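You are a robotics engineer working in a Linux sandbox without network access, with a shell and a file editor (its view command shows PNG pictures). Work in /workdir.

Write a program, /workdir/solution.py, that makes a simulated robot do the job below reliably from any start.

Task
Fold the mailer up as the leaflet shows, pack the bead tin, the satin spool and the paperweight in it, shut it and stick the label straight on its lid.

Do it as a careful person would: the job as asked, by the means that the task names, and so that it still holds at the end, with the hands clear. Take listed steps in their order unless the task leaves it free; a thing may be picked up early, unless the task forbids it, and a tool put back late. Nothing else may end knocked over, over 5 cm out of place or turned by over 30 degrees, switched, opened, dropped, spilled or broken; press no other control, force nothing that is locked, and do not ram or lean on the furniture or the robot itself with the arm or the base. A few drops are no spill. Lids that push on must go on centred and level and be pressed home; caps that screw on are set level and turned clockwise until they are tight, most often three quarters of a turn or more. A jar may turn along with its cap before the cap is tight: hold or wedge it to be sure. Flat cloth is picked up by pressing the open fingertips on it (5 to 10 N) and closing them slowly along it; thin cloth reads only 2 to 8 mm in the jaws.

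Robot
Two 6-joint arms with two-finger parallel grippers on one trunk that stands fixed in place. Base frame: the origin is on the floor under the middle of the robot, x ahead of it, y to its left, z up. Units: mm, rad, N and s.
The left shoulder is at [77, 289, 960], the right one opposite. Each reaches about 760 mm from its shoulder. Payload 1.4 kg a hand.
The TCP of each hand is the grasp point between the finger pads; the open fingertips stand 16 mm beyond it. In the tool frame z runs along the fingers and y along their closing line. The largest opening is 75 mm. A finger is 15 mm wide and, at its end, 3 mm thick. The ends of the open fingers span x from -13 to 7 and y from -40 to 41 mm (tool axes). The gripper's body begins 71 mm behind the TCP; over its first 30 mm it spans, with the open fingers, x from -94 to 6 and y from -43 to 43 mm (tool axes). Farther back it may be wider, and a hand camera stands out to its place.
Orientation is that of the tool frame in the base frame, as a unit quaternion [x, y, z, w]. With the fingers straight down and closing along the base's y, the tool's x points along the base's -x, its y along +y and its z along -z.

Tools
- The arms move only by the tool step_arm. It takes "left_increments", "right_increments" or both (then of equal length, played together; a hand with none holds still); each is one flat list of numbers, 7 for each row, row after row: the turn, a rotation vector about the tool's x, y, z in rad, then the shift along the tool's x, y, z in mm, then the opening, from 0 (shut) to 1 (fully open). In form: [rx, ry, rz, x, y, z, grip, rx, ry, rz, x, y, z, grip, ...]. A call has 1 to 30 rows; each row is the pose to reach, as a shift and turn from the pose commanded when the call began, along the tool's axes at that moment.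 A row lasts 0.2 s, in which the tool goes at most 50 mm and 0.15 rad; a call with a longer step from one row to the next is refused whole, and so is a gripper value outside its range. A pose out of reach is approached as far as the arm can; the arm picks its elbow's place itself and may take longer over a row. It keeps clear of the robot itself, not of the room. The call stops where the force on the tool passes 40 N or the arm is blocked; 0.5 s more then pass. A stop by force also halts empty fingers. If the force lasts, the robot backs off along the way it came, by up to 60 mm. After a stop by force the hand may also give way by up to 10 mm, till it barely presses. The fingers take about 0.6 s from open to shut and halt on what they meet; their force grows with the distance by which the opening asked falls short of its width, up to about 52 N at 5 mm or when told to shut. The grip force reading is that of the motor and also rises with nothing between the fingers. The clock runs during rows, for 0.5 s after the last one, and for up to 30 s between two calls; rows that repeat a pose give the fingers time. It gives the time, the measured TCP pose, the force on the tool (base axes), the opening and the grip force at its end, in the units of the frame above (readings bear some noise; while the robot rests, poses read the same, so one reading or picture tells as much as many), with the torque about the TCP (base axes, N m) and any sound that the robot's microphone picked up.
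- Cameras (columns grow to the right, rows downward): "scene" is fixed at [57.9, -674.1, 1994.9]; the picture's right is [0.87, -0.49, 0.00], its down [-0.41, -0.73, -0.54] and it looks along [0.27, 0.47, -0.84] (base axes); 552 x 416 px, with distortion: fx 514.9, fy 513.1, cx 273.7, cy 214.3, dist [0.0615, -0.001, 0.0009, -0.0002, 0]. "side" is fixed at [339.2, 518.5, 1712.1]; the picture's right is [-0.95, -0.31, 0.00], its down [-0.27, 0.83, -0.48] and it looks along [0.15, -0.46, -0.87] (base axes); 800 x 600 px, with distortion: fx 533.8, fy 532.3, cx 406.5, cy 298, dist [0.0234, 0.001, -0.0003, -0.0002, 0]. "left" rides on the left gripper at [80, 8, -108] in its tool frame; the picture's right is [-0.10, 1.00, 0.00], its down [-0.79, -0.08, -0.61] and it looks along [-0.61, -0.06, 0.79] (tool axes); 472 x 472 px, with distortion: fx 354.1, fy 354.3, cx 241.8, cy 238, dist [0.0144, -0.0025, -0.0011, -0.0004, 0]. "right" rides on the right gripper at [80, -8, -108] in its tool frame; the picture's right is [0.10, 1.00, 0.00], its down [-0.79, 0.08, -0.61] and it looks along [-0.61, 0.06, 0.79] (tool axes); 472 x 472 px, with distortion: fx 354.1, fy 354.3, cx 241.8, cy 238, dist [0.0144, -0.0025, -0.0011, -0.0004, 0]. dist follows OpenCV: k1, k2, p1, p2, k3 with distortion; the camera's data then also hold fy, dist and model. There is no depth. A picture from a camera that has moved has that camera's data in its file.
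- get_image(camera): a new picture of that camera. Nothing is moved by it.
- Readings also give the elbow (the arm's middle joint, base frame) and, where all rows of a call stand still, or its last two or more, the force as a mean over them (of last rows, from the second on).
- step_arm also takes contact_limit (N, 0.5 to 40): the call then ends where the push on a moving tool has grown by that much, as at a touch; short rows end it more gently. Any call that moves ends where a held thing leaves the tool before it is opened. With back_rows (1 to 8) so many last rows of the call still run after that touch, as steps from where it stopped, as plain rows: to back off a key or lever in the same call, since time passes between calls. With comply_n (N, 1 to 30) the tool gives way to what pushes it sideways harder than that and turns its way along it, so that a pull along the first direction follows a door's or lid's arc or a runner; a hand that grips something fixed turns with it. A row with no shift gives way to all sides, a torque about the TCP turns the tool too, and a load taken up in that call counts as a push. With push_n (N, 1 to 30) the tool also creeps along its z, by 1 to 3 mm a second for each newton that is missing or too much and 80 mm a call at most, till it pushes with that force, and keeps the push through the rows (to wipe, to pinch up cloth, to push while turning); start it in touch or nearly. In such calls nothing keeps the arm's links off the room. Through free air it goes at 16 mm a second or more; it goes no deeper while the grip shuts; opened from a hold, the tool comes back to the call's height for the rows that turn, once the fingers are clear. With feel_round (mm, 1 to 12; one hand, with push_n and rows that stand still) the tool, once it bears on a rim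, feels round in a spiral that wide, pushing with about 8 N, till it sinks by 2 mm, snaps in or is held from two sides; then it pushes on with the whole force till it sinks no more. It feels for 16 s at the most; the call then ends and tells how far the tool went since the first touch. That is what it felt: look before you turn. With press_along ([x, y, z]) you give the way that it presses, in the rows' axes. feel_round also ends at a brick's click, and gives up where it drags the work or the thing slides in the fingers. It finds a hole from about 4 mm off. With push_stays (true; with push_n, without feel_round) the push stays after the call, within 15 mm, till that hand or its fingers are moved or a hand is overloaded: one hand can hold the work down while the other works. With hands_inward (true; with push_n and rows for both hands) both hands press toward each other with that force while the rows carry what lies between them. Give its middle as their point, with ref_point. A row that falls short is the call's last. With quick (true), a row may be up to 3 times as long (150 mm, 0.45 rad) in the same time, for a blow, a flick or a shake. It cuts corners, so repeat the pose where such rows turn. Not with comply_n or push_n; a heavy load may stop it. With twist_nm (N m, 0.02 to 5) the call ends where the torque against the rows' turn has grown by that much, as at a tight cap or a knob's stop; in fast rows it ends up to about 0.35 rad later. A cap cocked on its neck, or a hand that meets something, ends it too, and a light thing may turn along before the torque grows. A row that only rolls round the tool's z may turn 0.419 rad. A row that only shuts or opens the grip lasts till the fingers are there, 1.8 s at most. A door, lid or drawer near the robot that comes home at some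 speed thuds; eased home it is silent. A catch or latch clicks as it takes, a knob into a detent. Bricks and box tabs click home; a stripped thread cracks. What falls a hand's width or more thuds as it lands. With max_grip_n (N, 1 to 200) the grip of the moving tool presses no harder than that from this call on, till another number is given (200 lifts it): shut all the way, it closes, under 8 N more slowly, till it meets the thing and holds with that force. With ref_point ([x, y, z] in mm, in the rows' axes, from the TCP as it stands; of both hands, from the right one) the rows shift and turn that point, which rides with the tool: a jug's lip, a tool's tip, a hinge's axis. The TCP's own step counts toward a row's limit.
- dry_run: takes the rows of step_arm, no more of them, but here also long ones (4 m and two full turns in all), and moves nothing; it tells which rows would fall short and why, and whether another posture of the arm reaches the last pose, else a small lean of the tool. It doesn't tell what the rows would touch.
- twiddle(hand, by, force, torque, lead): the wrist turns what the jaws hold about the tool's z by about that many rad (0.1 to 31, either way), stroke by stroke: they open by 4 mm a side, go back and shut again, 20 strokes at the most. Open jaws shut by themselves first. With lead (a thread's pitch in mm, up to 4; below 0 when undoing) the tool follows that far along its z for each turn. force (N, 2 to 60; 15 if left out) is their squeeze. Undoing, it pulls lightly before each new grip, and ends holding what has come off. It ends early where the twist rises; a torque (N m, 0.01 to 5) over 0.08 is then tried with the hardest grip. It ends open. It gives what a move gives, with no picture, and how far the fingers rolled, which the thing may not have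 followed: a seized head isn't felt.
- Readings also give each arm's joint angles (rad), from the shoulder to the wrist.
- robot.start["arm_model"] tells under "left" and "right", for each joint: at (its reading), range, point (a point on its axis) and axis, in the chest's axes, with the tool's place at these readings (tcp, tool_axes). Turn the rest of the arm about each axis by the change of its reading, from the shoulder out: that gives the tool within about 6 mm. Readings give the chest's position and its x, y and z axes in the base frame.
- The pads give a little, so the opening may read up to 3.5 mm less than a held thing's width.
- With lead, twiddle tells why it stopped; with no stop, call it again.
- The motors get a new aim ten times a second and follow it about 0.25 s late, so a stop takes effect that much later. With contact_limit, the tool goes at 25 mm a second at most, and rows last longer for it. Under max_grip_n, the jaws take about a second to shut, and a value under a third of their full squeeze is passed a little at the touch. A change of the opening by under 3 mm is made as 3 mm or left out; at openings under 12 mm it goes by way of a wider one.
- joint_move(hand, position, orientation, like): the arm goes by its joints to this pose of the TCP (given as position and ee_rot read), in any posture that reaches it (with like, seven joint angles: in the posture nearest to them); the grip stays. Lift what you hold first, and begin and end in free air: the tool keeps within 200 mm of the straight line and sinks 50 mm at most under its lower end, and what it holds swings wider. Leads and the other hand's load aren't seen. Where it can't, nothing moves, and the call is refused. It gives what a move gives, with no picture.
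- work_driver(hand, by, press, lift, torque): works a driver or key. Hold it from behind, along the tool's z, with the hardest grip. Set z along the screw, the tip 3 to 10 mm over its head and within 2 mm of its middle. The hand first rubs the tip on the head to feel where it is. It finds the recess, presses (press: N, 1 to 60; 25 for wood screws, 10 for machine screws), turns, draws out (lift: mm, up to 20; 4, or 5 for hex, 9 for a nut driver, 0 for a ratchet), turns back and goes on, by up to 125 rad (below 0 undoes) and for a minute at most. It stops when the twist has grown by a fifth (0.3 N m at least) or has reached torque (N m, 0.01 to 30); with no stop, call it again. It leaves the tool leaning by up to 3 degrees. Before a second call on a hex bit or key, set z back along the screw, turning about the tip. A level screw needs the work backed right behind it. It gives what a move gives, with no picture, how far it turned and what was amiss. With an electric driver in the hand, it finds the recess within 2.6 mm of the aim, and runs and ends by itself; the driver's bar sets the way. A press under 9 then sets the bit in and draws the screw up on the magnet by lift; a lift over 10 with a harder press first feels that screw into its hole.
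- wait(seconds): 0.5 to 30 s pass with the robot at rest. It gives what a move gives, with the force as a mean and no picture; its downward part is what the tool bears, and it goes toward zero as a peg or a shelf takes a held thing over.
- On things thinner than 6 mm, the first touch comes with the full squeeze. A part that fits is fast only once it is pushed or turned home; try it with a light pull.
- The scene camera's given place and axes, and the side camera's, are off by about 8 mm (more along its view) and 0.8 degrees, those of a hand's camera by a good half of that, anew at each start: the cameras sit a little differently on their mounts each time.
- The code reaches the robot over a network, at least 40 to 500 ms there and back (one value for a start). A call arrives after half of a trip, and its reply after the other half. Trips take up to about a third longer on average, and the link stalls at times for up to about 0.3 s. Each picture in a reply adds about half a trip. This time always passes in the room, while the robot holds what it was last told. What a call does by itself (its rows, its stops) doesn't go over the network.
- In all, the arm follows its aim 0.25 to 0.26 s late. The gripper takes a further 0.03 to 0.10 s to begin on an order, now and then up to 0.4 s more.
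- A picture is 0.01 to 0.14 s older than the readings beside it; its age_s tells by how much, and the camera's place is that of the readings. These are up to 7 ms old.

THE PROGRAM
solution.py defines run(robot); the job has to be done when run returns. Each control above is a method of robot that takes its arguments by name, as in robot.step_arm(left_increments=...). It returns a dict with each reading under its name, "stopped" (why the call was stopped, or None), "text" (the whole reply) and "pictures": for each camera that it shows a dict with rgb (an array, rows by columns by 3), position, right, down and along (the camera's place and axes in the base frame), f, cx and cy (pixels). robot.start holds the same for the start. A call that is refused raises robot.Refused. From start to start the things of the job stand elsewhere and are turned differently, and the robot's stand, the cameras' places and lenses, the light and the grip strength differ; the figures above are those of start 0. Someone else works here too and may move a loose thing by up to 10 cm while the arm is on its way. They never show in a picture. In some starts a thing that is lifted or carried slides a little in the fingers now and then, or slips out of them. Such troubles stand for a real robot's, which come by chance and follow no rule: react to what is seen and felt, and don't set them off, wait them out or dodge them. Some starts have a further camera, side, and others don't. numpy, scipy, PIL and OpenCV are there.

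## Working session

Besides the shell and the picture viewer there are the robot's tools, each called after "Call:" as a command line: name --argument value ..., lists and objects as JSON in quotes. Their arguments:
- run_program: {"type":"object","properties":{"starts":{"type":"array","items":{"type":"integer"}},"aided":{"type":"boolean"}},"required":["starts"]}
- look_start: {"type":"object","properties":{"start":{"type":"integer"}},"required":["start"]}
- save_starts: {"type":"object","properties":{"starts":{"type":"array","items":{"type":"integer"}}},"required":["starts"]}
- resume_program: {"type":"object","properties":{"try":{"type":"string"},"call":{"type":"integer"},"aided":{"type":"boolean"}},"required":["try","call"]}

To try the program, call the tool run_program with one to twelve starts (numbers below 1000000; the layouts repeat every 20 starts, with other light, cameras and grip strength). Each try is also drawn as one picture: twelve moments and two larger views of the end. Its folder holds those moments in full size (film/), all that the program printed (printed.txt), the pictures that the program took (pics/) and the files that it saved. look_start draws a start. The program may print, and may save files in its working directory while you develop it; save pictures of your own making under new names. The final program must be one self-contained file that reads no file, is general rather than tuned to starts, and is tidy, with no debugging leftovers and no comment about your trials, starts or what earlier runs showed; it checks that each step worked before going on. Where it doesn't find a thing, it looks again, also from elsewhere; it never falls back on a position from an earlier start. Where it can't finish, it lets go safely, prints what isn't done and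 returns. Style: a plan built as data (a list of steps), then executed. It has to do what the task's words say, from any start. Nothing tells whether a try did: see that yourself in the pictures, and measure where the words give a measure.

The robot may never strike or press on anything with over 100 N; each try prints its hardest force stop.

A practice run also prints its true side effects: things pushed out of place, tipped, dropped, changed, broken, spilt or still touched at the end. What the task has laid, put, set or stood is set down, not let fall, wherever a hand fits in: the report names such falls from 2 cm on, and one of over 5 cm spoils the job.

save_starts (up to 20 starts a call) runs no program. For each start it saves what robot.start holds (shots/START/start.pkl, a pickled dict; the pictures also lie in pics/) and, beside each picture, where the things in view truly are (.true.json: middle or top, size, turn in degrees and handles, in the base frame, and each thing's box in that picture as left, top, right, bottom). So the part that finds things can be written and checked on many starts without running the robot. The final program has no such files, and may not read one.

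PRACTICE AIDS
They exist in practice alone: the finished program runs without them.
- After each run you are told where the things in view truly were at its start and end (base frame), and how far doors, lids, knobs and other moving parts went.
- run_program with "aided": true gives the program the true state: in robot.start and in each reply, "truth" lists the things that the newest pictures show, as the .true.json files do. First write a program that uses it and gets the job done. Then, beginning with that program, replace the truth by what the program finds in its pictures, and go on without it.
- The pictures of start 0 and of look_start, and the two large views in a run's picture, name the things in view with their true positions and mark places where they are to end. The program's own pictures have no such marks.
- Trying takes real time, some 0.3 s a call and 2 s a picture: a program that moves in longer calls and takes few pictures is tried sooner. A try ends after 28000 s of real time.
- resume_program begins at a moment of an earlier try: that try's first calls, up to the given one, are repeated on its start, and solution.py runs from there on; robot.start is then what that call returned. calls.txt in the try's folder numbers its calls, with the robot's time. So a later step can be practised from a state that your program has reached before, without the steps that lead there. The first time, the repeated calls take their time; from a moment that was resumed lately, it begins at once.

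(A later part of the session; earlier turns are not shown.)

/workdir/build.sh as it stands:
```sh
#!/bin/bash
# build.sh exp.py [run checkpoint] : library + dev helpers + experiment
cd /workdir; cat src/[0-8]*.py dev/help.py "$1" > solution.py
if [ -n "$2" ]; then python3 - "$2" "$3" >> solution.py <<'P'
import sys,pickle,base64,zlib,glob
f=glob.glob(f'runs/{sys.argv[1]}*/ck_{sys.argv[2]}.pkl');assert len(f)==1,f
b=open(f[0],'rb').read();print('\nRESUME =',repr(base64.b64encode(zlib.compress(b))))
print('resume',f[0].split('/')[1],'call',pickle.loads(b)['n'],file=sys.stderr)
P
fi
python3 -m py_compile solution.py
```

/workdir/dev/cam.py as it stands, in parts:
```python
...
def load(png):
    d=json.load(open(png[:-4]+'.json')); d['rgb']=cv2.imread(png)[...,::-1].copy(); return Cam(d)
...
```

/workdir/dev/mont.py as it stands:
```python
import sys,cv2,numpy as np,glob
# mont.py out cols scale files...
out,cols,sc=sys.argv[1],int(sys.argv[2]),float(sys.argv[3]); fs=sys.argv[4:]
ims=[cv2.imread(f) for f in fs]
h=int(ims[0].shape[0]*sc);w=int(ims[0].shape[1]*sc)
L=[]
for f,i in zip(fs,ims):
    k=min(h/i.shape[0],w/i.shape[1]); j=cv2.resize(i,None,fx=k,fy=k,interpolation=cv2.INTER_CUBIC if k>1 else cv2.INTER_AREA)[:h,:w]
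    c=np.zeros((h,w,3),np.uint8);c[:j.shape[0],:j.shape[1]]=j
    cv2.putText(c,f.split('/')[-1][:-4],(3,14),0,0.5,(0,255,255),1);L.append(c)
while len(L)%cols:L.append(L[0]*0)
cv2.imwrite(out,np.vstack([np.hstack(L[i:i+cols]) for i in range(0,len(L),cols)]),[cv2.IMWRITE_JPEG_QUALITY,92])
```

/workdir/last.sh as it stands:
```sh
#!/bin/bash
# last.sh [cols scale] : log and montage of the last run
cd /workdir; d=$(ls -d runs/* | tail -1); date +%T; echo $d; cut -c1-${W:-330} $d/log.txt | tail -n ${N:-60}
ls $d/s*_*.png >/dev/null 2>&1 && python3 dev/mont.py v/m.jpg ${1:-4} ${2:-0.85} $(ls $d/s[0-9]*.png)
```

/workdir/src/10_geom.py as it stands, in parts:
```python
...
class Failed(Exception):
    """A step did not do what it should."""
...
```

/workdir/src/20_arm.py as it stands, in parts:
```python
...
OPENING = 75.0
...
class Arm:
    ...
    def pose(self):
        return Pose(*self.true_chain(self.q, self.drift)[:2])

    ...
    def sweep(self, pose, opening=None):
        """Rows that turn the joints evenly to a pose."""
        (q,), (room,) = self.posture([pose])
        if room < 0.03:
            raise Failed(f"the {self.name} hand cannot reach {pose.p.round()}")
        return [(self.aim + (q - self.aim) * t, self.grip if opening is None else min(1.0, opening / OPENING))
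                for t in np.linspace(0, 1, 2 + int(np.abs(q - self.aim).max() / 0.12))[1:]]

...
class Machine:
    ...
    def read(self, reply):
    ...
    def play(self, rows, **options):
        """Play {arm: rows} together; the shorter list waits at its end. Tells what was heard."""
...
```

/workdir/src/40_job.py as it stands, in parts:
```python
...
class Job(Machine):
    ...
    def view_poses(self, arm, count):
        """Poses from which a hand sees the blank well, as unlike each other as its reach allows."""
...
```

```bash
cd /workdir; cat src/20_arm.py src/30_blank.py
```

```text
# ---------------------------------------------------------------- arms

TIP = vec(0, 0, 16)                 # the fingertips, from the TCP
OPENING = 75.0
STICTION = vec(2, 6, 4, 4, 4, 4) / 1000       # how far each joint stays behind its aim
BACKLASH = vec(2, 1, 0, 0, 0.3, 0.3) / 1000   # how far each link stays behind its motor
# What is calibrated, as (expected value, spread): joint zeros; turn and shift of the camera's mount; turn and shift of
# the arm's foot; give of the joints under the arm's weight.
ARM_PRIOR = np.array([(0, .03)] * 3 + [(0, .07)] * 3 + [(0, .005)] * 3 + [(0, 3.5)] * 3 + [(0, .01), (-.015, .015), (0, .03)]
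                     + [(0, 20)] * 3 + [(.006, .005), (.025, .012), (.13, .05), (.22, .08)]).T


class Arm:
    """Kinematics of one arm, as its motors read them and as they truly are."""

    def __init__(self, start, name):
        model = start["arm_model"][name]
        chest = Pose(start["chest position"], np.array(start["chest axes"]).T)
        self.name, self.side = name, 1 if name == "left" else -1
        self.joints = [i for i, a in enumerate(model["axis"]) if np.any(a)]
        self.zero, self.limits = np.array(model["at"])[self.joints], np.array(model["range"])[self.joints]
        self.points = chest(model["point"])[self.joints]
        self.axes = unit(np.array(model["axis"])[self.joints] @ chest.R.T)
        self.cross = np.array([np.cross(np.eye(3), a) for a in self.axes])
        self.tool = chest * Pose(model["tcp"], Rotation.from_matrix(np.array(model["tool_axes"]).T).as_matrix())
        self.mount = self.tool.inv() * Camera(start["pictures"][name]).pose
        self.errors = ARM_PRIOR[0].copy()
        self.q = self.zero.copy()           # as last read
        self.aim = self.zero.copy()         # where the joints should be
        self.sent = self.tool               # the pose last commanded
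        self.drift = np.zeros(6)            # which way each joint last went, -1 to 1
        self.trim = np.zeros(6)             # added to the aim to make up for what the readings show
        self.grip = 1.0

    def chain(self, q):
        """TCP place and axes, joint places and joint axes, for any array of joint readings."""
        R, t = np.eye(3), np.zeros(3)
        points, axes = np.empty(q.shape + (3,)), np.empty(q.shape + (3,))
        d = (q - self.zero)[..., None, None]
        turns = np.eye(3) + np.sin(d) * self.cross + (1 - np.cos(d)) * (self.cross @ self.cross)
        for j in range(6):
            points[..., j, :], axes[..., j, :] = R @ self.points[j] + t, R @ self.axes[j]
            R = R @ turns[..., j, :, :]
            t = points[..., j, :] - R @ self.points[j]
        return R @ self.tool.p + t, R @ self.tool.R, points, axes

    def true_chain(self, q, drift=0.0, errors=None):
        """The same for the true arm, with the fingertips' place for the TCP's."""
        e = self.errors if errors is None else errors
        p, R, points, axes = self.chain(q)
        load = np.zeros(q.shape)
        for centre, last, mass in ((points[..., 2, :], 2, 1.5), (points[..., 3, :], 3, 1.2), (p - R @ vec(44, 0, 110), 5, 1)):
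            arm = centre[..., None, :] - points[..., :last, :]
            load[..., :last] += mass * (arm[..., 0] * axes[..., :last, 1] - arm[..., 1] * axes[..., :last, 0]) / 1000
        p, R, points, axes = self.chain(q + e[:6] + load * np.r_[0, e[18:22], 0] - drift * BACKLASH)
        foot, about = exp_rot(e[12:15]), vec(380, 100, TABLE)
        shift = about - foot @ about + e[15:18]
        return (p + R @ TIP) @ foot.T + shift, foot @ R, points @ foot.T + shift, axes @ foot.T

    def true_mount(self, errors=None):
        """The camera, from the fingertips."""
        e = self.errors if errors is None else errors
        return Pose(self.mount.p + e[9:12] - TIP, exp_rot(e[6:9]) @ self.mount.R)

    @property
    def pose(self):
        return Pose(*self.true_chain(self.q, self.drift)[:2])

    @property
    def goal(self):
        return Pose(*self.true_chain(self.aim)[:2])

    def solve(self, poses, q=None):
        """Joint readings that bring the fingertips to these poses, and how far each is from the joints' ends."""
        p, R = np.array([a.p for a in poses]), np.array([a.R for a in poses])
        q = np.broadcast_to(self.aim if q is None else q, (len(poses), 6)).copy()
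        for _ in range(40):
            at, axes_at, points, axes = self.true_chain(q)
            miss = np.c_[(p - at) / 200, log_rot(R @ axes_at.swapaxes(1, 2))]
            size = np.linalg.norm(miss, axis=1)
            if size.max() < 2e-4:
                break
            J = np.concatenate([np.cross(axes, at[:, None] - points) / 200, axes], axis=2)
            damping = (1e-4 + 0.05 * size)[:, None, None] * np.eye(6)
            step = np.linalg.solve(J @ J.swapaxes(1, 2) + damping, J @ miss[..., None])[..., 0]
            q += step / np.maximum(1, np.abs(step).max(axis=1, keepdims=True) / 0.4)
        room = np.minimum(q - self.limits[:, 0], self.limits[:, 1] - q)
        room[:, 2] = np.minimum(room[:, 2], q[:, 2] - 0.3)
        return q, np.where(size < 2e-3, room.min(axis=1), -1.0)

    def posture(self, poses):
        """Solve from the arm's usual posture, turned towards each pose."""
        d = np.array([a.p for a in poses]) - self.points[0]
        q = np.tile(vec(0, 0.7, 1.4, 0.9, 1.57, 0), (len(poses), 1))
        q[:, 0] = np.arctan2(d[:, 1], d[:, 0]) * self.axes[0, 2]
        return self.solve(poses, q)

    def line(self, *stops, step=30.0, swing=7.0):
        """Rows along straight lines through the stops. A stop is a pose, or an opening in mm for the rows after it."""
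        poses, grips, last, grip = [], [], self.goal, self.grip
        for stop in stops:
            if not isinstance(stop, Pose):
                grip = min(1.0, stop / OPENING)
                continue
            angle = np.degrees(np.linalg.norm(log_rot(last.R.T @ stop.R)))
            n = int(np.ceil(max(np.linalg.norm(stop.p - last.p) / step, angle / swing, 1e-3)))
            poses += [last.towards(stop, (i + 1) / n) for i in range(n)]
            grips += [grip] * n
            last = stop
        q, room = self.posture(poses)
        if room.min() < 0.03:
            raise Failed(f"the {self.name} hand cannot reach {poses[room.argmin()].p.round()}")
        return list(zip(q, grips))

    def sweep(self, pose, opening=None):
        """Rows that turn the joints evenly to a pose."""
        (q,), (room,) = self.posture([pose])
        if room < 0.03:
            raise Failed(f"the {self.name} hand cannot reach {pose.p.round()}")
        return [(self.aim + (q - self.aim) * t, self.grip if opening is None else min(1.0, opening / OPENING))
                for t in np.linspace(0, 1, 2 + int(np.abs(q - self.aim).max() / 0.12))[1:]]

    def commands(self, rows):
        """The TCP poses to send for these rows, each a little ahead of its aim by what the joints stick."""
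        out, aim, drift, last = [], self.aim, self.drift, self.sent
        for q, grip in rows:
            drift = np.clip(drift + (q - aim) / 0.002, -1, 1)
            pose = Pose(*self.chain(q + drift * STICTION + self.trim)[:2])
            n = int(max(np.linalg.norm(pose.p - last.p) / 48, np.linalg.norm(log_rot(last.R.T @ pose.R)) / 0.145)) + 1
            out += [(last.towards(pose, (i + 1) / n), grip, q, drift) for i in range(n)]
            aim, last = q, pose
        return out


class Machine:
    """The robot: plays rows on both arms and keeps their state."""

    def __init__(self, robot):
        self.robot, self.reply = robot, robot.start
        self.left, self.right = self.arms = [Arm(robot.start, name) for name in ("left", "right")]
        self.read(robot.start)

    def read(self, reply):
        self.reply = reply
        for arm in self.arms:
            tcp = Pose(reply[arm.name + "_position"], Rotation.from_quat(reply[arm.name + "_ee_rot"]).as_matrix())
            arm.q = np.array(reply[arm.name + "_joint angles"])[arm.joints]
            p, R, points, axes = arm.chain(arm.q)
            J = np.c_[np.cross(axes, p - points) / 0.1, axes / 0.001].T
            miss = np.r_[(tcp.p - p) / 0.1, log_rot(tcp.R @ R.T) / 0.001]
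            arm.q += np.linalg.solve(J.T @ J + np.eye(6) / 0.001 ** 2, J.T @ miss)
            arm.tcp, arm.opening = tcp, reply[arm.name + "_opening"]
            arm.force = np.array(reply[arm.name + "_contact_force"])

    def play(self, rows, **options):
        """Play {arm: rows} together; the shorter list waits at its end. Tells what was heard."""
        plans = {arm: arm.commands(r) for arm, r in rows.items()}
        count, heard = max(map(len, plans.values())), ""
        for first in range(0, count, 30):
            args = {}
            for arm, plan in plans.items():
                part = (plan + plan[-1:] * count)[first:min(count, first + 30)]
                steps = [(arm.sent.inv() * pose, grip) for pose, grip, _, _ in part]
                args[arm.name + "_increments"] = [float(v) for s, grip in steps for v in (*log_rot(s.R), *s.p, grip)]
                arm.sent, arm.grip, arm.aim, arm.drift = part[-1]
            self.read(self.robot.step_arm(**args, **options))
            heard += str(self.reply.get("sound", ""))
            if self.reply["stopped"] or "out of reach" in self.reply["text"]:
                for arm in plans:
                    arm.sent, arm.aim, arm.trim = arm.tcp, arm.q.copy(), np.zeros(6)
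                raise Failed(f"the arm stopped short: {self.reply['stopped'] or 'out of reach'}")
        return heard

    def move(self, arm, *stops, step=30.0, swing=7.0, **options):
        return self.play({arm: arm.line(*stops, step=step, swing=swing)}, **options)

    def picture(self, name):
        return Camera(self.robot.get_image(camera=name)["pictures"][name])


# ---------------------------------------------------------------- the mailer
# Its frame: the origin is under the middle of the floor, x points to the lid, y to the left.

CARD = 2.2
HALF_X, HALF_Y, WALL, LID = 54.0, 88.3, 63.0, 104.5
EAR_Y, WING_Y, ROLL = 84.7, 76.5, 6.7
# Cut edges of the left half of the flat blank, with the card on their right.
CUTS = [[(-106.6, 0), (-108, 5.4), (-112, 9.4), (-117.4, 10.8), (-117.4, 86)],
        [(-115, 89), (-114, 108.6), (-99.1, 135.1), (-61, 135.1)], [(-55.8, 137), (-55.8, 151)],
        [(-51.6, 160), (-48.6, 219.4), (-41, 219.4)], [(-15, 219.4), (15, 219.4)], [(41, 219.4), (48.6, 219.4), (51.6, 160)],
        [(55.8, 151), (55.8, 137)], [(61, 135.1), (99.1, 135.1), (114, 108.6), (115, 92)],
        [(122.2, 92), (129.4, 103), (138.7, 113), (162.8, 131), (196.1, 131), (214.9, 78.2)],
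        [(226, 72.8), (265, 72.5), (278.5, 58), (278.5, 0)]]
SLOTS = [[(x, 79.9), (x + 21.1, 79.9), (x + 21.1, 83.5), (x, 83.5), (x, 79.9)] for x in (17.7, -38.8)]


def edge_points(lines, spacing=3.0):
    """Points on the top face along these cuts and their mirror images, with the cuts' directions and outward normals."""
    points, along = [], []
    for line in lines:
        for a, b in zip(np.array(line), np.array(line)[1:]):
            n = max(1, int(np.linalg.norm(b - a) / spacing))
            points += [(*(a + (b - a) * (i + 1) / (n + 1)), CARD) for i in range(n)]
            along += [(*unit(b - a), 0)] * n
    return [np.vstack([v, v * vec(1, -1, 1)]) for v in (np.array(points), np.array(along), np.cross(Z, along))]


FLAT_EDGES = edge_points(CUTS + SLOTS)


def flat_edges(camera, blank, reach):
    """The flat blank's edges that a picture shows: points in the blank's frame, pixels and normals."""
    points, along, outward = FLAT_EDGES
    found, pixels, normals = camera.card_edges(blank(points), along @ blank.R.T, outward @ blank.R.T, reach)
    return points[found], pixels[found], normals[found]


def place_camera(camera, blank, seeds, reaches, spread=(0.04, 8.0)):
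    """Move a camera till the flat blank's outline fits its picture: (share of the edges that fit, camera, edges)."""
    def moved(v):
        return camera.at(camera.pose * Pose(v[3:] * spread[1], exp_rot(v[:3] * spread[0])))

    fits = []
    for v in seeds:
        for reach in reaches:
            points, pixels, normals = flat_edges(moved(v), blank, reach)
            fit = least_squares(lambda v: np.r_[((moved(v).project(blank(points)) - pixels) * normals).sum(axis=1),
                                                v * min(1, reach / 12)], v, loss="cauchy", f_scale=reach / 5, max_nfev=6)
            v = fit.x
        good = np.abs(fit.fun[:-6]) < 1.2
        in_view = np.sum(moved(v).sample(1 - camera.hidden, blank(FLAT_EDGES[0])[None]) > 0)
        fits.append((good.sum() / max(in_view, 120), moved(v), (points[good], pixels[good], normals[good])))
        if fits[-1][0] > 0.85:
            break
    return max(fits, key=lambda fit: fit[0])


def spot_blank(cameras):
    """The flat blank's rough pose, by sliding its shape over the fixed cameras' views of the table."""
    size, low = 4.0, vec(-150, -650)
    grid = np.stack(np.meshgrid(low[0] + size * np.arange(300), low[1] + size * np.arange(370), [TABLE], indexing="ij"), -1)[:, :, 0]
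    evidence = np.zeros(grid.shape[:2], np.float32)
    for camera in cameras:
        pink, seen = camera.sample(camera.pink, grid), camera.sample(1 - camera.hidden, grid) > 0
        table = np.median(pink[100:200, 60:300][seen[100:200, 60:300]])
        evidence += np.where(seen, np.clip((pink - table - 0.28) / 0.12, -1, 1), 0)
    half = np.vstack(CUTS)
    outline = np.vstack([half, half[::-1] * (1, -1)])
    best = (-np.inf,)
    for yaw in range(-60, 61, 2):
        shape = np.zeros((151, 151), np.uint8)
        cv2.fillPoly(shape, [np.int32((outline @ turn(Z, yaw)[:2, :2].T / size + 75)[:, ::-1].round())], 1)
        template = 2.0 * shape - cv2.dilate(shape, np.ones((11, 11)))
        score = cv2.matchTemplate(evidence, template.astype(np.float32), cv2.TM_CCORR) / shape.sum()
        i, j = np.unravel_index(score.argmax(), score.shape)
        best = max(best, (score[i, j], *grid[i + 75, j + 75, :2], yaw))
    return best[0], flat(*best[1:])


# ---------------------------------------------------------------- calibration

FINGER_ENDS = np.array([(6, -39, -1.0), (6, 39, -1.0)])      # the open fingers' corners that a hand's camera sees


def finger_ends(cameras, mount):
    """The pixels of the open fingers' ends, from what stays dark in all of a hand's pictures."""
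    grey = np.percentile([c.rgb.max(axis=2) / np.median(c.rgb[:150].max(axis=2)) for c in cameras], 65, axis=0)
    ends = []
    for u0, v0 in cameras[0].at(mount).project(FINGER_ENDS).round().astype(int):
        window = grey[v0 - 45:v0 + 50, u0 - 40:u0 + 40]
        dark, light = np.percentile(window, 4), np.median(window[:6])
        _, labels, stats, _ = cv2.connectedComponentsWithStats((window < (dark + light) / 2).astype(np.uint8))
        finger = max(set(labels[-1]) - {0}, key=lambda i: stats[i, 4])
        top = stats[finger, 1]
        u = int(round(np.nonzero(labels[top:top + 4] == finger)[1].mean()))
        end = window[top - 4:top + 5, u - 8:u + 9]
        cover = np.clip((np.median(end[:2]) - end) / (np.median(end[:2]) - end[-1].min()), 0, 1)
        cover[cover < 0.15] = 0
        ends.append((u0 - 40 + u + (cover[:8] * np.arange(-8, 9)).sum() / cover[:8].sum(),
                     v0 - 45 + top + 4.5 - cover[:, 7:10].mean(axis=1).sum()))
    return np.array(ends)


def fit_arm(arm, views, blank, ends=None):
    """Set the arm's errors so that its views of the blank, and of its own fingers, fit. Gives the misfit in pixels."""
    q, drift = np.array([v[0] for v in views]), np.array([v[1] for v in views])

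    def misfit(u):
        errors = ARM_PRIOR[0] + u * ARM_PRIOR[1]
        mount, out = arm.true_mount(errors), [u]
        for p, R, (_, _, camera, (points, pixels, normals)) in zip(*arm.true_chain(q, drift, errors)[:2], views):
            out.append(((camera.at(Pose(p, R) * mount).project(blank(points[::3])) - pixels[::3]) * normals[::3]).sum(axis=1) / 3)
        if ends is not None:
            out.append((views[0][2].at(mount).project(FINGER_ENDS) - ends).ravel() / 0.15)
        return np.concatenate(out)

    fit = least_squares(misfit, (arm.errors - ARM_PRIOR[0]) / ARM_PRIOR[1], max_nfev=10)
    arm.errors = ARM_PRIOR[0] + fit.x * ARM_PRIOR[1]
    return 3 * np.sqrt(np.mean(fit.fun[len(arm.errors):] ** 2))
```

```bash
cd /workdir; cat src/40_job.py dev/help.py dev/e2.py; cat runs/007*/printed.txt; cat runs/007*/log.txt
```

```text
# ---------------------------------------------------------------- the job

class Job(Machine):
    """What is known of the things, and the steps that are done to them."""

    def __init__(self, robot):
        super().__init__(robot)
        self.box = None             # the mailer's pose
        self.fixed = {}             # the fixed cameras' true places

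    def rest_pose(self, arm):
        return Pose((300, arm.side * 430, 960), hand(arm.side * 10))

    def park(self, *arms):
        self.play({arm: arm.sweep(self.rest_pose(arm), OPENING) for arm in arms})

    def find_blank(self):
        names = [name for name in self.robot.start["pictures"] if name not in ("left", "right")]
        self.park(*self.arms)
        cameras = [self.picture(name) for name in names]
        score, self.box = spot_blank(cameras)
        for name, camera in zip(names, cameras):
            self.fixed[name] = place_camera(camera, self.box, [np.zeros(6)], (14, 8, 5, 3), (0.015, 8))[1].pose

    def view_poses(self, arm, count):
        """Poses from which a hand sees the blank well, as unlike each other as its reach allows."""
        rng = np.random.default_rng(0)
        poses = []
        for _ in range(600):
            R = hand(rng.uniform(-110, 110)) @ turn(Y, rng.uniform(-5, 35)) @ turn(X, rng.uniform(-25, 25))
            target = self.box((rng.uniform(-20, 90), rng.uniform(-60, 60), 0))
            pose = Pose(target - R @ (unit(vec(-0.4, 0, 0.92)) * rng.uniform(230, 300) + vec(80, 0, -124)), R)
            if pose.p[2] > 835 and pose.p[0] > 270 and self.box.inv()(pose.p)[0] < 150:
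                poses.append(pose)
        q, room = arm.posture(poses)
        poses, q = [a for a, r in zip(poses, room) if r > 0.12], q[room > 0.12]
        scaled = q * vec(2, 2, 1.5, 2, 2, 1)
        chosen = [int(np.argmin(np.abs(q[:, 5]) + np.abs(q[:, 4] - 1.57)))]
        while len(chosen) < min(count, len(q)):
            chosen.append(int(np.linalg.norm(scaled[:, None] - scaled[chosen], axis=2).min(axis=1).argmax()))
        return [poses[i] for i in sorted(chosen, key=lambda i: q[i, 5])]

    def calibrate(self, arm):
        views = []
        for pose in self.view_poses(arm, 9):
            self.play({arm: arm.sweep(pose, OPENING)})
            camera = self.picture(arm.name).at(arm.pose * arm.true_mount())
            seeds = [vec(a, b, 0, 0, 0, 0) for a in (0, -2, 2) for b in (0, -2, 2)]
            count, placed, edges = place_camera(camera, self.box, seeds, (30 if len(views) < 3 else 14, 14, 8, 5, 4))
            if count > 0.7:
                views.append((arm.q, arm.drift, placed, edges))
                misfit = fit_arm(arm, views, self.box)
            LOG(arm.name, round(count, 2), placed.pose.p - camera.pose.p, round(misfit, 2))
        ends = finger_ends([v[2] for v in views], arm.true_mount())
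        misfit = fit_arm(arm, views, self.box, ends)
        LOG(arm.name, misfit, ends, (arm.errors - ARM_PRIOR[0]) / ARM_PRIOR[1])
        self.park(arm)


import pickle, os, base64, zlib, traceback
np.set_printoptions(precision=1, suppress=True, linewidth=200)
RESUME = None
def LOG(*a):
    print(*a, file=open('log.txt', 'a'))
class Proxy:
    def __init__(s, r, n=0):
        s.r, s.n, s.start, s.Refused = r, n, r.start, r.Refused; s.truth = {}; s.fresh = set(); s.note(r.start); s.npic = 0
    def note(s, r):
        if 'truth' in r:
            s.fresh = {t['name'] for t in r['truth']}
            for t in r['truth']: s.truth[t['name']] = t
    def __getattr__(s, k):
        def f(*a, **kw):
            r = getattr(s.r, k)(*a, **kw); s.n += 1; s.note(r)
            if k == 'get_image': s.lastpic = r
            if 'text' in r:
                odd = [l for l in r['text'].split('\n') if not l.startswith(('t:', 'left_', 'right_', 'chest', 'left joints', 'right joints', 'taken'))]
                if odd or r.get('stopped'): LOG('   call', s.n, odd, r.get('stopped'))
            return r
        return f
def _plain(o):
    if isinstance(o, Pose): return ('__pose', o.p, o.R)
    if isinstance(o, Camera): return None
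    if isinstance(o, dict): return {k: _plain(v) for k, v in o.items() if not isinstance(k, Arm)}
    if isinstance(o, list): return [_plain(v) for v in o]
    return o
def _rich(o):
    if isinstance(o, tuple) and len(o) == 3 and isinstance(o[0], str) and o[0] == '__pose': return Pose(o[1], o[2])
    if isinstance(o, dict): return {k: _rich(v) for k, v in o.items()}
    if isinstance(o, list): return [_rich(v) for v in o]
    return o
def state(j):
    return dict(n=j.robot.n, job=_plain({k: v for k, v in vars(j).items() if k not in ('robot', 'reply', 'left', 'right', 'arms')}), arms=[_plain(vars(a)) for a in j.arms])
def ckpt(j, name):
    pickle.dump(state(j), open(f'ck_{name}.pkl', 'wb')); LOG('== ckpt', name, 'call', j.robot.n, 't', j.reply['t'])
def load_state(j, S):
    j.arms = []
    for d in S['arms']:
        a = Arm.__new__(Arm); vars(a).update(_rich(d)); j.arms.append(a)
    j.left, j.right = j.arms; vars(j).update(_rich(S['job']))
def begin(robot):
    if RESUME is None:
        j = Job(Proxy(robot)); j.resumed = False; return j
    S = pickle.loads(zlib.decompress(base64.b64decode(RESUME)))
    j = Job.__new__(Job); j.robot = Proxy(robot, S['n']); load_state(j, S); j.resumed = True
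    j.reply = robot.start if 't' in robot.start else {'t': 0}
    return j
SHORT = {'left': 'L', 'right': 'R', 'front': 'f', 'back': 'b', 'wall': 'w', 'ear': 'e', 'outer': 'o', 'inner': 'i', 'top': 't', 'lid': 'lid', 'wing': 'wg'}
def hinges(j):
    T = j.robot.truth
    if 'mailer' not in T: return ''
    m = T['mailer']
    return f"M{m['centre']} {m['yaw']+90:.0f} tilt{m['tilt']} " + ' '.join(''.join(SHORT.get(w, w) for w in n.split()[1:]) + f"={t['now']:.0f}" for n, t in T.items() if 'now' in t and n in j.robot.fresh and abs(t['now']) > .5)
def show(j, tag, *arms):
    s = ''
    for a in arms:
        B = j.box.inv(); s += f" {a.name[0]} at{B(a.pose.p)} err{B.R @ (a.pose.p - a.goal.p)} F{B.R @ a.force} op{a.opening}"
    LOG(f'{j.robot.n} {tag}{s} | {hinges(j)}')
def snap(j, tag, *names):
    out = []
    for n in names or ('side',):
        c = j.picture(n); im = c.rgb
        if n in j.fixed:
            u, v = c.at(j.fixed[n]).project(j.box((30, 0, 50))); r = c.focal[0] * 260 / np.linalg.norm(j.fixed[n].p - j.box.p); k = 236 / r
            im = cv2.warpAffine(im, np.array([[k, 0, 236 - k * u], [0, k, 236 - k * v]]), (472, 472), flags=cv2.INTER_CUBIC)
        cv2.imwrite(f's{j.robot.n:03d}_{tag}_{n}.png', im[..., ::-1]); out.append(c)
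    LOG(f'{j.robot.n} snap {tag} | {hinges(j)}')
    return out
def run(robot):
    j = begin(robot)
    try:
        experiment(j)
    except Exception:
        LOG(traceback.format_exc()[-900:]); print('EXC')
def experiment(j):
    if not j.resumed:
        j.find_blank()
        for a in j.arms: j.calibrate(a)
        ckpt(j,'cal')
    B=j.box; L,R=j.arms
    P=lambda x,y,z,R=hand(): B*Pose((x,y,z),R)
    # right holds the floor
    H=hand(60,15,60)
    j.play({R:R.sweep(P(0,-30,80,H),0)}); j.move(R,P(0,-30,10,H),P(0,-30,-10,H),step=15); show(j,'hold',R)
    # left: side wall, by its edge
    H=hand(0,15,-90)
    j.play({L:L.sweep(P(0,232,80,H),0)}); j.move(L,P(0,232,10,H),P(0,232,-2,H),step=15); show(j,'down',L)
    snap(j,'a','left','side')
    for y in (226,222,218,214):
        j.move(L,P(0,y,-2,H)); show(j,f'y{y}',L)
    for y,z in ((214,2),(214,5),(214,10),(212,20),(200,40)):
        j.move(L,P(0,y,z,H)); show(j,f'y{y} z{z}',L)
    snap(j,'b','left','side')
    j.move(L,P(0,240,60,H)); show(j,'away',L)
EXC
left 0.74 [-12.5 -12.6   6. ] 0.41
left 0.89 [-4.2 -3.6  6.3] 0.41
left 0.94 [-0.8 -1.4 -1.1] 0.4
left 0.9 [-2.7  0.8 -1.5] 0.39
left 0.96 [-0.6 -1.9 -0.7] 0.92
left 0.97 [-0.6  2.6 -0.2] 0.88
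left 0.96 [ 2.6 -0.3  0.1] 0.9
left 0.98 [-2.2  4.7  0.6] 0.94
left 0.98 [-0.5  0.3 -2.5] 0.99
left 1.0659179388905367 [[149.4 205.6]
 [342.3 189.2]] [ 0.4  0.2 -0.1 -1.3  0.3 -1.  -0.2 -0.1  0.   0.3 -0.5 -0.3 -0.2 -0.1 -0.  -1.2 -0.1  0.4  0.1 -1.  -0.3 -0.7]
right 0.82 [ 3.8  0.  21. ] 0.22
right 0.98 [ 0.6 -3.4  0.7] 0.33
right 0.9 [ 1.1  0.8 -1.1] 0.48
right 0.81 [-3.1  5.5  2.3] 1.08
Traceback (most recent call last):
  File "solution.py", line 590, in run
    experiment(j)
    ~~~~~~~~~~^^^
  File "solution.py", line 596, in experiment
    for a in j.arms: j.calibrate(a)
                     ~~~~~~~~~~~^^^
  File "solution.py", line 504, in calibrate
    self.play({arm: arm.sweep(pose, OPENING)})
                    ~~~~~~~~~^^^^^^^^^^^^^^^
  File "solution.py", line 276, in sweep
    raise Failed(f"the {self.name} hand cannot reach {pose.p.round()}")
<run_path>.Failed: the right hand cannot reach [436.  64. 850.]
```

View /workdir/start0/pics/000_side.png

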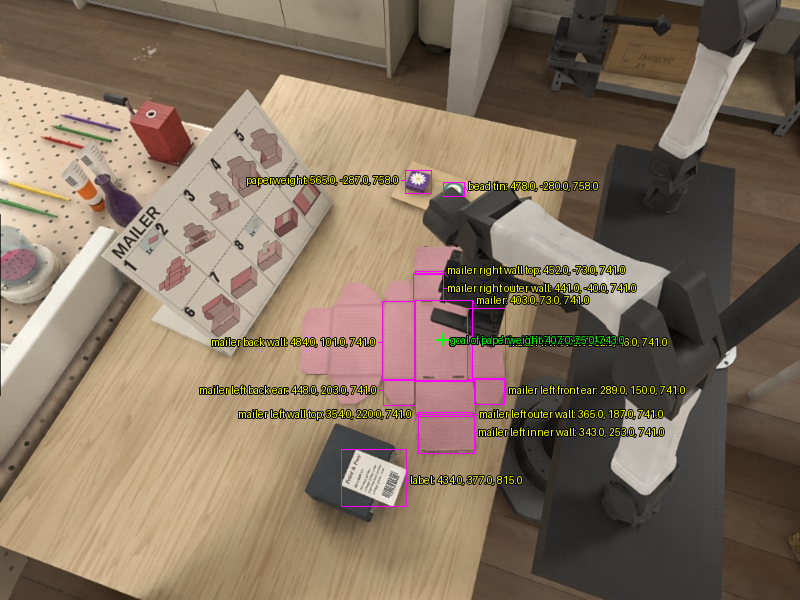

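View /workdir/start0/pics/000_scene.png

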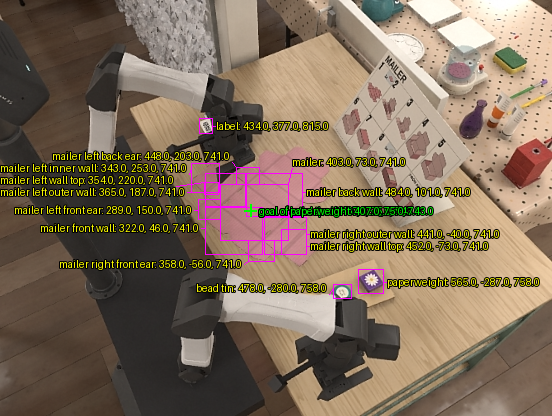

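```bash
cd /workdir; python3 -c "
import json,glob
for s in range(20):
    T={}
    for f in glob.glob(f'shots/{s}/pics/*.true.json'):
        d=json.load(open(f))
        for t in (d if isinstance(d,list) else d.get('things',d)): T[t['name']]=t
    if s==0: print(list(T)); print(T['mailer'])
    g=lambda n:(T[n].get('centre') or T[n].get('middle') or T[n].get('top')) if n in T else None
    print(s,[ (n[:5],[round(x) for x in g(n)[:2]],round(T[n].get('yaw',0))) for n in T if 'now' not in T[n] and g(n) and n in ('mailer','label','bead tin','satin spool','paperweight','table')])
"
```

```text
['mailer', 'bead tin', 'mailer inside', 'satin spool', 'paperweight', 'label', 'mailer left front ear', 'mailer front wall', 'mailer left outer wall', 'mailer left wall top', 'mailer left inner wall', 'mailer left back ear', 'mailer back wall', 'mailer right front ear', 'mailer right outer wall', 'mailer right wall top']
{'name': 'mailer', 'centre': [403.0, 73.0, 741.0], 'size': [176.0, 108.0, 3.0], 'yaw': -71.0, 'tilt': 0, 'foot_top_z': [740.0, 743.0], 'box': [101, 91, 309, 248]}
0 [('maile', [403, 73], -71), ('bead ', [478, -280], -98), ('satin', [392, -260], -98), ('paper', [565, -287], -92), ('label', [434, 377], -93)]
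1 [('maile', [327, 89], -99), ('bead ', [379, -203], -76), ('satin', [291, -215], -76), ('paper', [463, -178], -70), ('label', [277, 418], -96)]
2 [('maile', [299, 158], -79), ('bead ', [390, -183], 67), ('satin', [468, -225], 67), ('paper', [307, -154], 73), ('label', [341, 496], -86)]
3 [('maile', [370, 125], -89), ('bead ', [383, -231], -75), ('satin', [295, -245], -75), ('paper', [466, -203], -69), ('label', [397, 457], -113)]
4 [('maile', [371, 108], -102), ('bead ', [391, -178], -76), ('satin', [303, -190], -76), ('paper', [475, -152], -70), ('label', [368, 478], -97)]
5 [('maile', [456, 39], -70), ('bead ', [451, -263], -81), ('satin', [362, -267], -81), ('paper', [537, -245], -75), ('label', [385, 387], -107)]
6 [('maile', [431, 43], -72), ('bead ', [420, -307], -87), ('satin', [332, -303], -87), ('paper', [508, -298], -81), ('label', [429, 353], -101)]
7 [('maile', [324, 187], -78), ('bead ', [297, -205], -94), ('satin', [209, -190], -94), ('paper', [385, -205], -88), ('label', [332, 489], -88)]
8 [('maile', [362, 151], -53), ('bead ', [358, -192], -102), ('satin', [274, -165], -102), ('paper', [445, -206], -96), ('label', [279, 497], -116)]
9 [('maile', [413, 211], -97), ('bead ', [463, -108], -90), ('satin', [375, -98], -90), ('paper', [551, -104], -84), ('label', [430, 530], -120)]
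10 [('maile', [388, 91], -54), ('bead ', [371, -299], -82), ('satin', [283, -302], -82), ('paper', [458, -281], -76), ('label', [335, 354], -77)]
11 [('maile', [301, 65], -95), ('bead ', [361, -258], -88), ('satin', [273, -252], -88), ('paper', [449, -249], -82), ('label', [335, 397], -97)]
12 [('maile', [449, 78], -121), ('bead ', [457, -239], 65), ('satin', [533, -285], 65), ('paper', [375, -207], 71), ('label', [375, 423], -80)]
13 [('maile', [462, 134], -88), ('bead ', [476, -182], -72), ('satin', [390, -201], -72), ('paper', [558, -150], -66), ('label', [464, 478], -119)]
14 [('maile', [356, 108], -88), ('bead ', [399, -214], -74), ('satin', [312, -230], -74), ('paper', [482, -185], -68), ('label', [371, 424], -107)]
15 [('maile', [443, -50], -108), ('bead ', [427, -348], -90), ('satin', [339, -340], -90), ('paper', [515, -343], -84), ('label', [435, 321], -85)]
16 [('maile', [310, 34], -64), ('bead ', [328, -307], -86), ('satin', [240, -304], -86), ('paper', [416, -296], -80), ('label', [353, 316], -67)]
17 [('maile', [321, 126], -75), ('bead ', [302, -227], -106), ('satin', [220, -194], -106), ('paper', [388, -246], -100), ('label', [349, 403], -56)]
18 [('maile', [426, 60], -111), ('bead ', [430, -294], -87), ('satin', [341, -289], -87), ('paper', [517, -285], -81), ('label', [396, 394], -114)]
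19 [('maile', [303, 193], -57), ('bead ', [375, -124], -83), ('satin', [287, -126], -83), ('paper', [462, -109], -77), ('label', [299, 531], -95)]
```

```bash
cd /workdir; python3 - <<'E'
import re
s=open('src/20_arm.py').read()
s=s.replace('''            raise Failed(f"the {self.name} hand cannot reach {pose.p.round()}")
        return [(self.aim + (q - self.aim) * t,''','''            raise Failed(f"the {self.name} hand cannot reach {pose.p.round()}")
        return self.sweep_joints(q, opening)

    def sweep_joints(self, q, opening=None):
        return [(self.aim + (q - self.aim) * t,''')
open('src/20_arm.py','w').write(s)
s=open('src/40_job.py').read()
s=s.replace("poses, q = [a for a, r in zip(poses, room) if r > 0.12], q[room > 0.12]","q = q[room > 0.12]")
s=s.replace("return [poses[i] for i in sorted(chosen, key=lambda i: q[i, 5])]","return q[sorted(chosen, key=lambda i: q[i, 5])]")
s=s.replace("for pose in self.view_poses(arm, 9):\n            self.play({arm: arm.sweep(pose, OPENING)})","for q in self.view_poses(arm, 9):\n            self.play({arm: arm.sweep_joints(q, OPENING)})")
open('src/40_job.py','w').write(s)
E
./build.sh dev/e2.py
```

```text
(no output)
```

Call:
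run_program --starts '[14]' --aided true

```text
start 14: the program ran to its end; ended at 74 s after 45 calls; force stops 1, the hardest at 40 N; side effects: none; picture: runs/008_start14/film.png
truly, at the start (base frame, mm): mailer middle [356.0, 108.0, 741.0], turned -88.0 degrees; bead tin middle [399.0, -214.0, 758.0], turned -74.0 degrees; mailer inside top [360.0, 108.0, 743.0], turned -88.0 degrees; satin spool middle [312.0, -230.0, 758.0], turned -74.0 degrees; paperweight middle [482.0, -185.0, 758.0], turned -68.0 degrees; label middle [371.0, 424.0, 815.0], turned -107.0 degrees; mailer left outer wall middle [352.0, 228.0, 741.0], turned to -0.0 degrees (shut 90.0, open 0.0); mailer left wall top middle [350.0, 263.0, 741.0], turned to 0.0 degrees (shut 90.0, open 0.0); mailer left front ear middle [268.0, 213.0, 741.0], turned to -0.0 degrees (shut 90.0, open 0.0); mailer left back ear middle [436.0, 220.0, 741.0], turned to 0.0 degrees (shut 90.0, open 0.0); mailer front wall middle [271.0, 105.0, 741.0], turned to 0.0 degrees (shut 90.0, open 0.0); mailer left inner wall middle [349.0, 297.0, 741.0], turned to 0.0 degrees (shut 90.0, open 0.0); mailer back wall middle [442.0, 111.0, 741.0], turned to -0.0 degrees (shut 90.0, open 0.0); mailer left lid wing middle [522.0, 215.0, 741.0], turned to 0.0 degrees (shut 90.0, open 0.0); mailer lid middle [526.0, 115.0, 741.0], turned to -0.0 degrees (shut 90.0, open 0.0); mailer right outer wall middle [361.0, -12.0, 741.0], turned to -0.0 degrees (shut 90.0, open 0.0)
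truly, at the end (base frame, mm): mailer middle [357.0, 109.0, 741.0], turned -88.0 degrees; bead tin middle [399.0, -214.0, 758.0], turned -74.0 degrees; mailer inside top [361.0, 110.0, 743.0], turned -88.0 degrees; satin spool middle [312.0, -230.0, 758.0], turned -74.0 degrees; paperweight middle [482.0, -185.0, 758.0], turned -68.0 degrees; label middle [371.0, 424.0, 815.0], turned -107.0 degrees; mailer left inner wall middle [350.0, 298.0, 742.0], turned to -0.0 degrees (shut 90.0, open 0.0); mailer back wall middle [443.0, 113.0, 741.0], turned to 0.0 degrees (shut 90.0, open 0.0); mailer left wall top middle [352.0, 264.0, 742.0], turned to -0.0 degrees (shut 90.0, open 0.0); mailer front wall middle [272.0, 106.0, 742.0], turned to 0.0 degrees (shut 90.0, open 0.0); mailer right outer wall middle [362.0, -11.0, 742.0], turned to 0.0 degrees (shut 90.0, open 0.0); label feeder middle [408.0, 412.0, 777.0], turned -107.0 degrees; mailer right back ear middle [446.0, 4.0, 742.0], turned to 0.0 degrees (shut 90.0, open 0.0); mailer left outer wall middle [353.0, 229.0, 742.0], turned to 0.0 degrees (shut 90.0, open 0.0); mailer right front ear middle [278.0, -2.0, 742.0], turned to 0.0 degrees (shut 90.0, open 0.0); mailer right wall top middle [363.0, -45.0, 742.0], turned to -0.0 degrees (shut 90.0, open 0.0)
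truly, parts that move: mailer left outer wall turns from 90 (shut) to 0 (open) degrees: -0 at the start, -0 to -0 on the way, 0 at the end; mailer left wall top turns from 90 (shut) to 0 (open) degrees: 0 at the start, 0 to 0 on the way, -0 at the end; mailer left front ear turns from 90 (shut) to 0 (open) degrees: -0 at the start, -0 to -0 on the way, 0 at the end; mailer left back ear turns from 90 (shut) to 0 (open) degrees: 0 at the start, 0 to 0 on the way, 0 at the end; mailer front wall turns from 90 (shut) to 0 (open) degrees: 0 at the start, 0 to 0 on the way, 0 at the end; mailer left inner wall turns from 90 (shut) to 0 (open) degrees: 0 at the start, 0 to 0 on the way, -0 at the end; mailer back wall turns from 90 (shut) to 0 (open) degrees: -0 at the start, -0 to -0 on the way, 0 at the end; mailer left lid wing turns from 90 (shut) to 0 (open) degrees: 0 at the start, 0 to 0 on the way, 0 at the end
EXC
```

```bash
cd /workdir; ./last.sh 4 0.85
```

```text
23:07:05
runs/008_start14
left 0.74 [-12.5 -12.6   6. ] 0.41
left 0.89 [-4.4 -4.4  7.2] 0.38
left 0.94 [ 0.4 -0.9  0.3] 0.38
left 0.9 [-2.7 -0.1 -1.7] 0.38
left 0.99 [ 0.4 -0.8  0.3] 0.52
left 0.96 [ 1.7  1.8 -0.3] 0.58
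left 0.96 [ 3.  -1.5 -0. ] 0.6
left 0.99 [-1.9  1.9 -0.2] 0.67
left 0.99 [ 0.5 -0.5 -1. ] 0.65
left 0.693203095683891 [[149.4 205.6]
 [342.3 189.2]] [ 0.4 -0.1 -0.1 -1.2  0.3 -1.  -0.  -0.3  0.1  0.3 -0.5 -0.3 -0.4  0.  -0.  -1.2 -0.1  0.3  1.  -0.6 -0.6 -0.1]
right 0.83 [ 3.5  0.1 20.8] 0.22
right 0.96 [-0.2 -6.6 -3.2] 0.5
right 0.93 [1.  3.5 5.1] 0.49
right 0.82 [-10.3   2.9  -5.7] 1.23
right 0.81 [  3.1  -4.1 -20.8] 3.22
right 1.0 [ 0.8 23.3  5.4] 4.35
right 0.95 [10.1 -1.1 14.9] 4.22
right 0.77 [ -2.4  -2.3 -28.1] 4.55
right 0.9 [ 5.1 -9.9  6.3] 4.5
right 4.683408273331329 [[160.3 189.4]
 [341.3 204.6]] [  0.7  11.   -1.4  -0.4   0.6   0.4  -3.5   1.   -1.5   1.1  -2.1  -2.2   8.7  -4.6   1.3  -0.1   0.2   6.1  -2.1 -11.5  -3.2   9.4]
== ckpt cal call 41 t 64.8
43 hold r at[  2.6 -26.9  -0.7] err[2.6 3.1 9.3] F[5.  4.9 2.8] op0.0 | M[357.0, 109.0, 741.0] 2 tilt0 
   call 45 ['stops so far: 1, the hardest at 40 N', 'stopped in row 5 (left hand): the force on the tool passed its limit at 40 N (the readings are from after the stop); the commanded pose is now the measured one'] stopped in row 5 (left hand): the force on the tool passed its limit at 40 N (the readings are from after the stop)
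Traceback (most recent call last):
  File "solution.py", line 593, in run
    experiment(j)
    ~~~~~~~~~~^^^
  File "solution.py", line 608, in experiment
    j.play({L:L.sweep(P(0,232,80,H),0)}); j.move(L,P(0,232,10,H),P(0,232,-2,H),step=15); show(j,'down',L)
                                          ~~~~~~^^^^^^^^^^^^^^^^^^^^^^^^^^^^^^^^^^^^^^^
  File "solution.py", line 335, in move
    return self.play({arm: arm.line(*stops, step=step, swing=swing)}, **options)
           ~~~~~~~~~^^^^^^^^^^^^^^^^^^^^^^^^^^^^^^^^^^^^^^^^^^^^^^^^^^^^^^^^^^^^
  File "solution.py", line 331, in play
    raise Failed(f"the arm stopped short: {self.reply['stopped'] or 'out of reach'}")
<run_path>.Failed: the arm stopped short: stopped in row 5 (left hand): the force on the tool passed its limit at 40 N (the readings are from after the stop); the commanded pose is now the measured one
```

View /workdir/runs/008_start14/film.png

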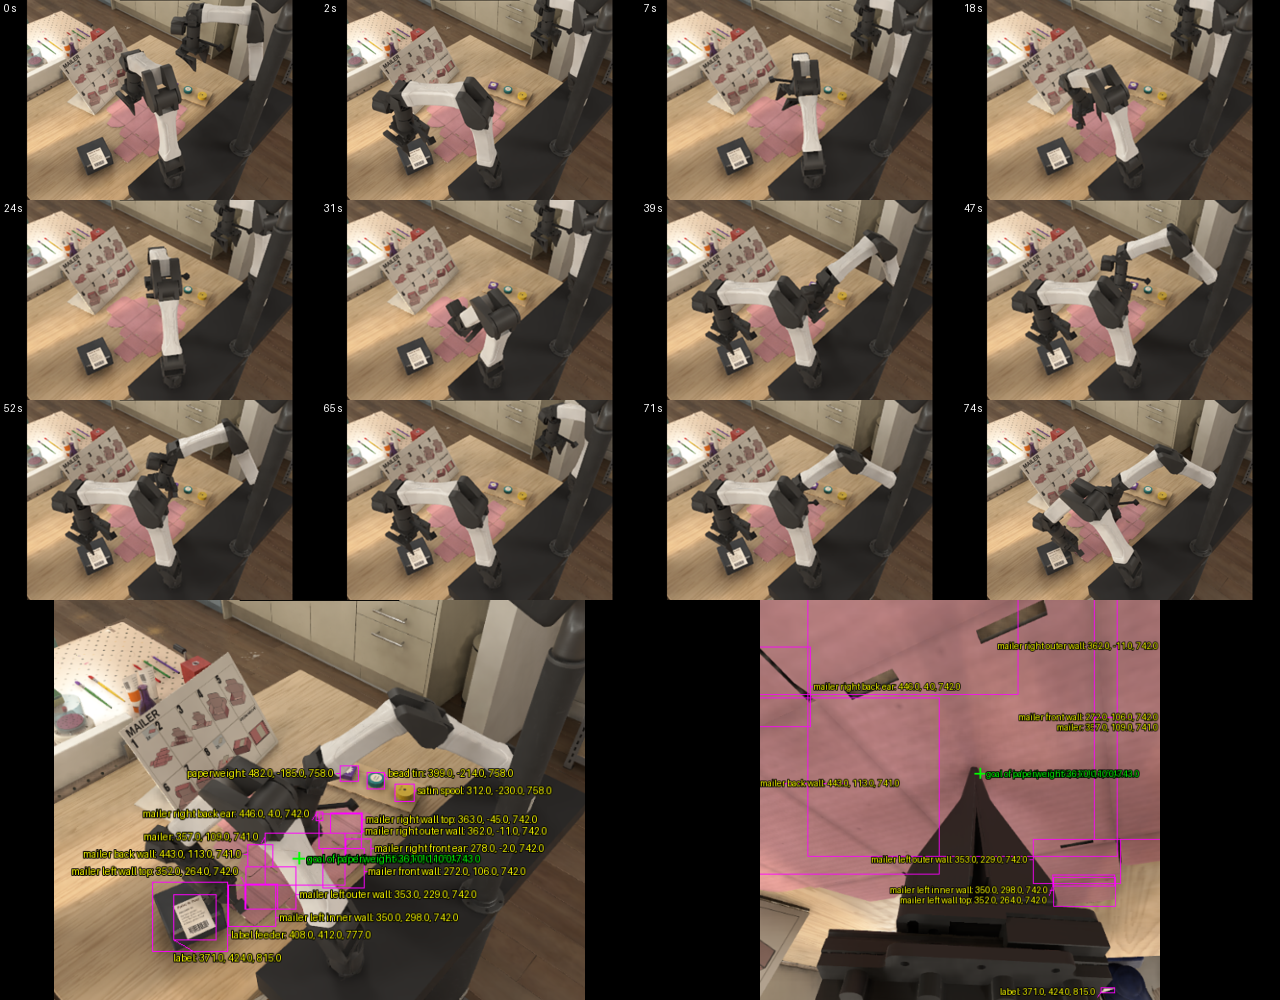

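```bash
cd /workdir; ls runs/008_start14 runs/008_start14/pics; cut -c1-260 runs/008_start14/calls.txt | tail -30; python3 dev/mont.py v/m.jpg 5 0.6 $(ls runs/008_start14/pics/*right.png)
```

```text
runs/008_start14:
calls.txt
ck_cal.pkl
film
film.png
log.txt
pics
printed.txt
solution.py

runs/008_start14/pics:
000_left.json
000_left.png
000_right.json
000_right.png
000_scene.json
000_scene.png
000_side.json
000_side.png
002_scene.json
002_scene.png
003_side.json
003_side.png
006_left.json
006_left.png
008_left.json
008_left.png
011_left.json
011_left.png
013_left.json
013_left.png
016_left.json
016_left.png
018_left.json
018_left.png
021_left.json
021_left.png
023_left.json
023_left.png
026_left.json
026_left.png
030_right.json
030_right.png
032_right.json
032_right.png
034_right.json
034_right.png
037_right.json
037_right.png
039_right.json
039_right.png
042_right.json
042_right.png
044_right.json
044_right.png
047_right.json
047_right.png
049_right.json
049_right.png
16 24.4 s step_arm
17 24.5 s get_image
18 27.7 s step_arm
19 27.8 s get_image
20 30.9 s step_arm
21 31.0 s get_image
22 35.6 s step_arm
23 39.1 s step_arm
24 39.2 s get_image
25 42.2 s step_arm
26 42.3 s get_image
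27 44.0 s step_arm
28 44.1 s get_image
29 46.8 s step_arm
30 46.9 s get_image
31 49.4 s step_arm
32 49.5 s get_image
33 52.3 s step_arm
34 52.4 s get_image
35 54.4 s step_arm
36 54.4 s get_image
37 57.4 s step_arm
38 57.5 s get_image
39 60.1 s step_arm
40 60.2 s get_image
41 64.8 s step_arm
42 69.2 s step_arm
43 71.2 s step_arm
44 72.5 s step_arm
45 74.0 s step_arm
```

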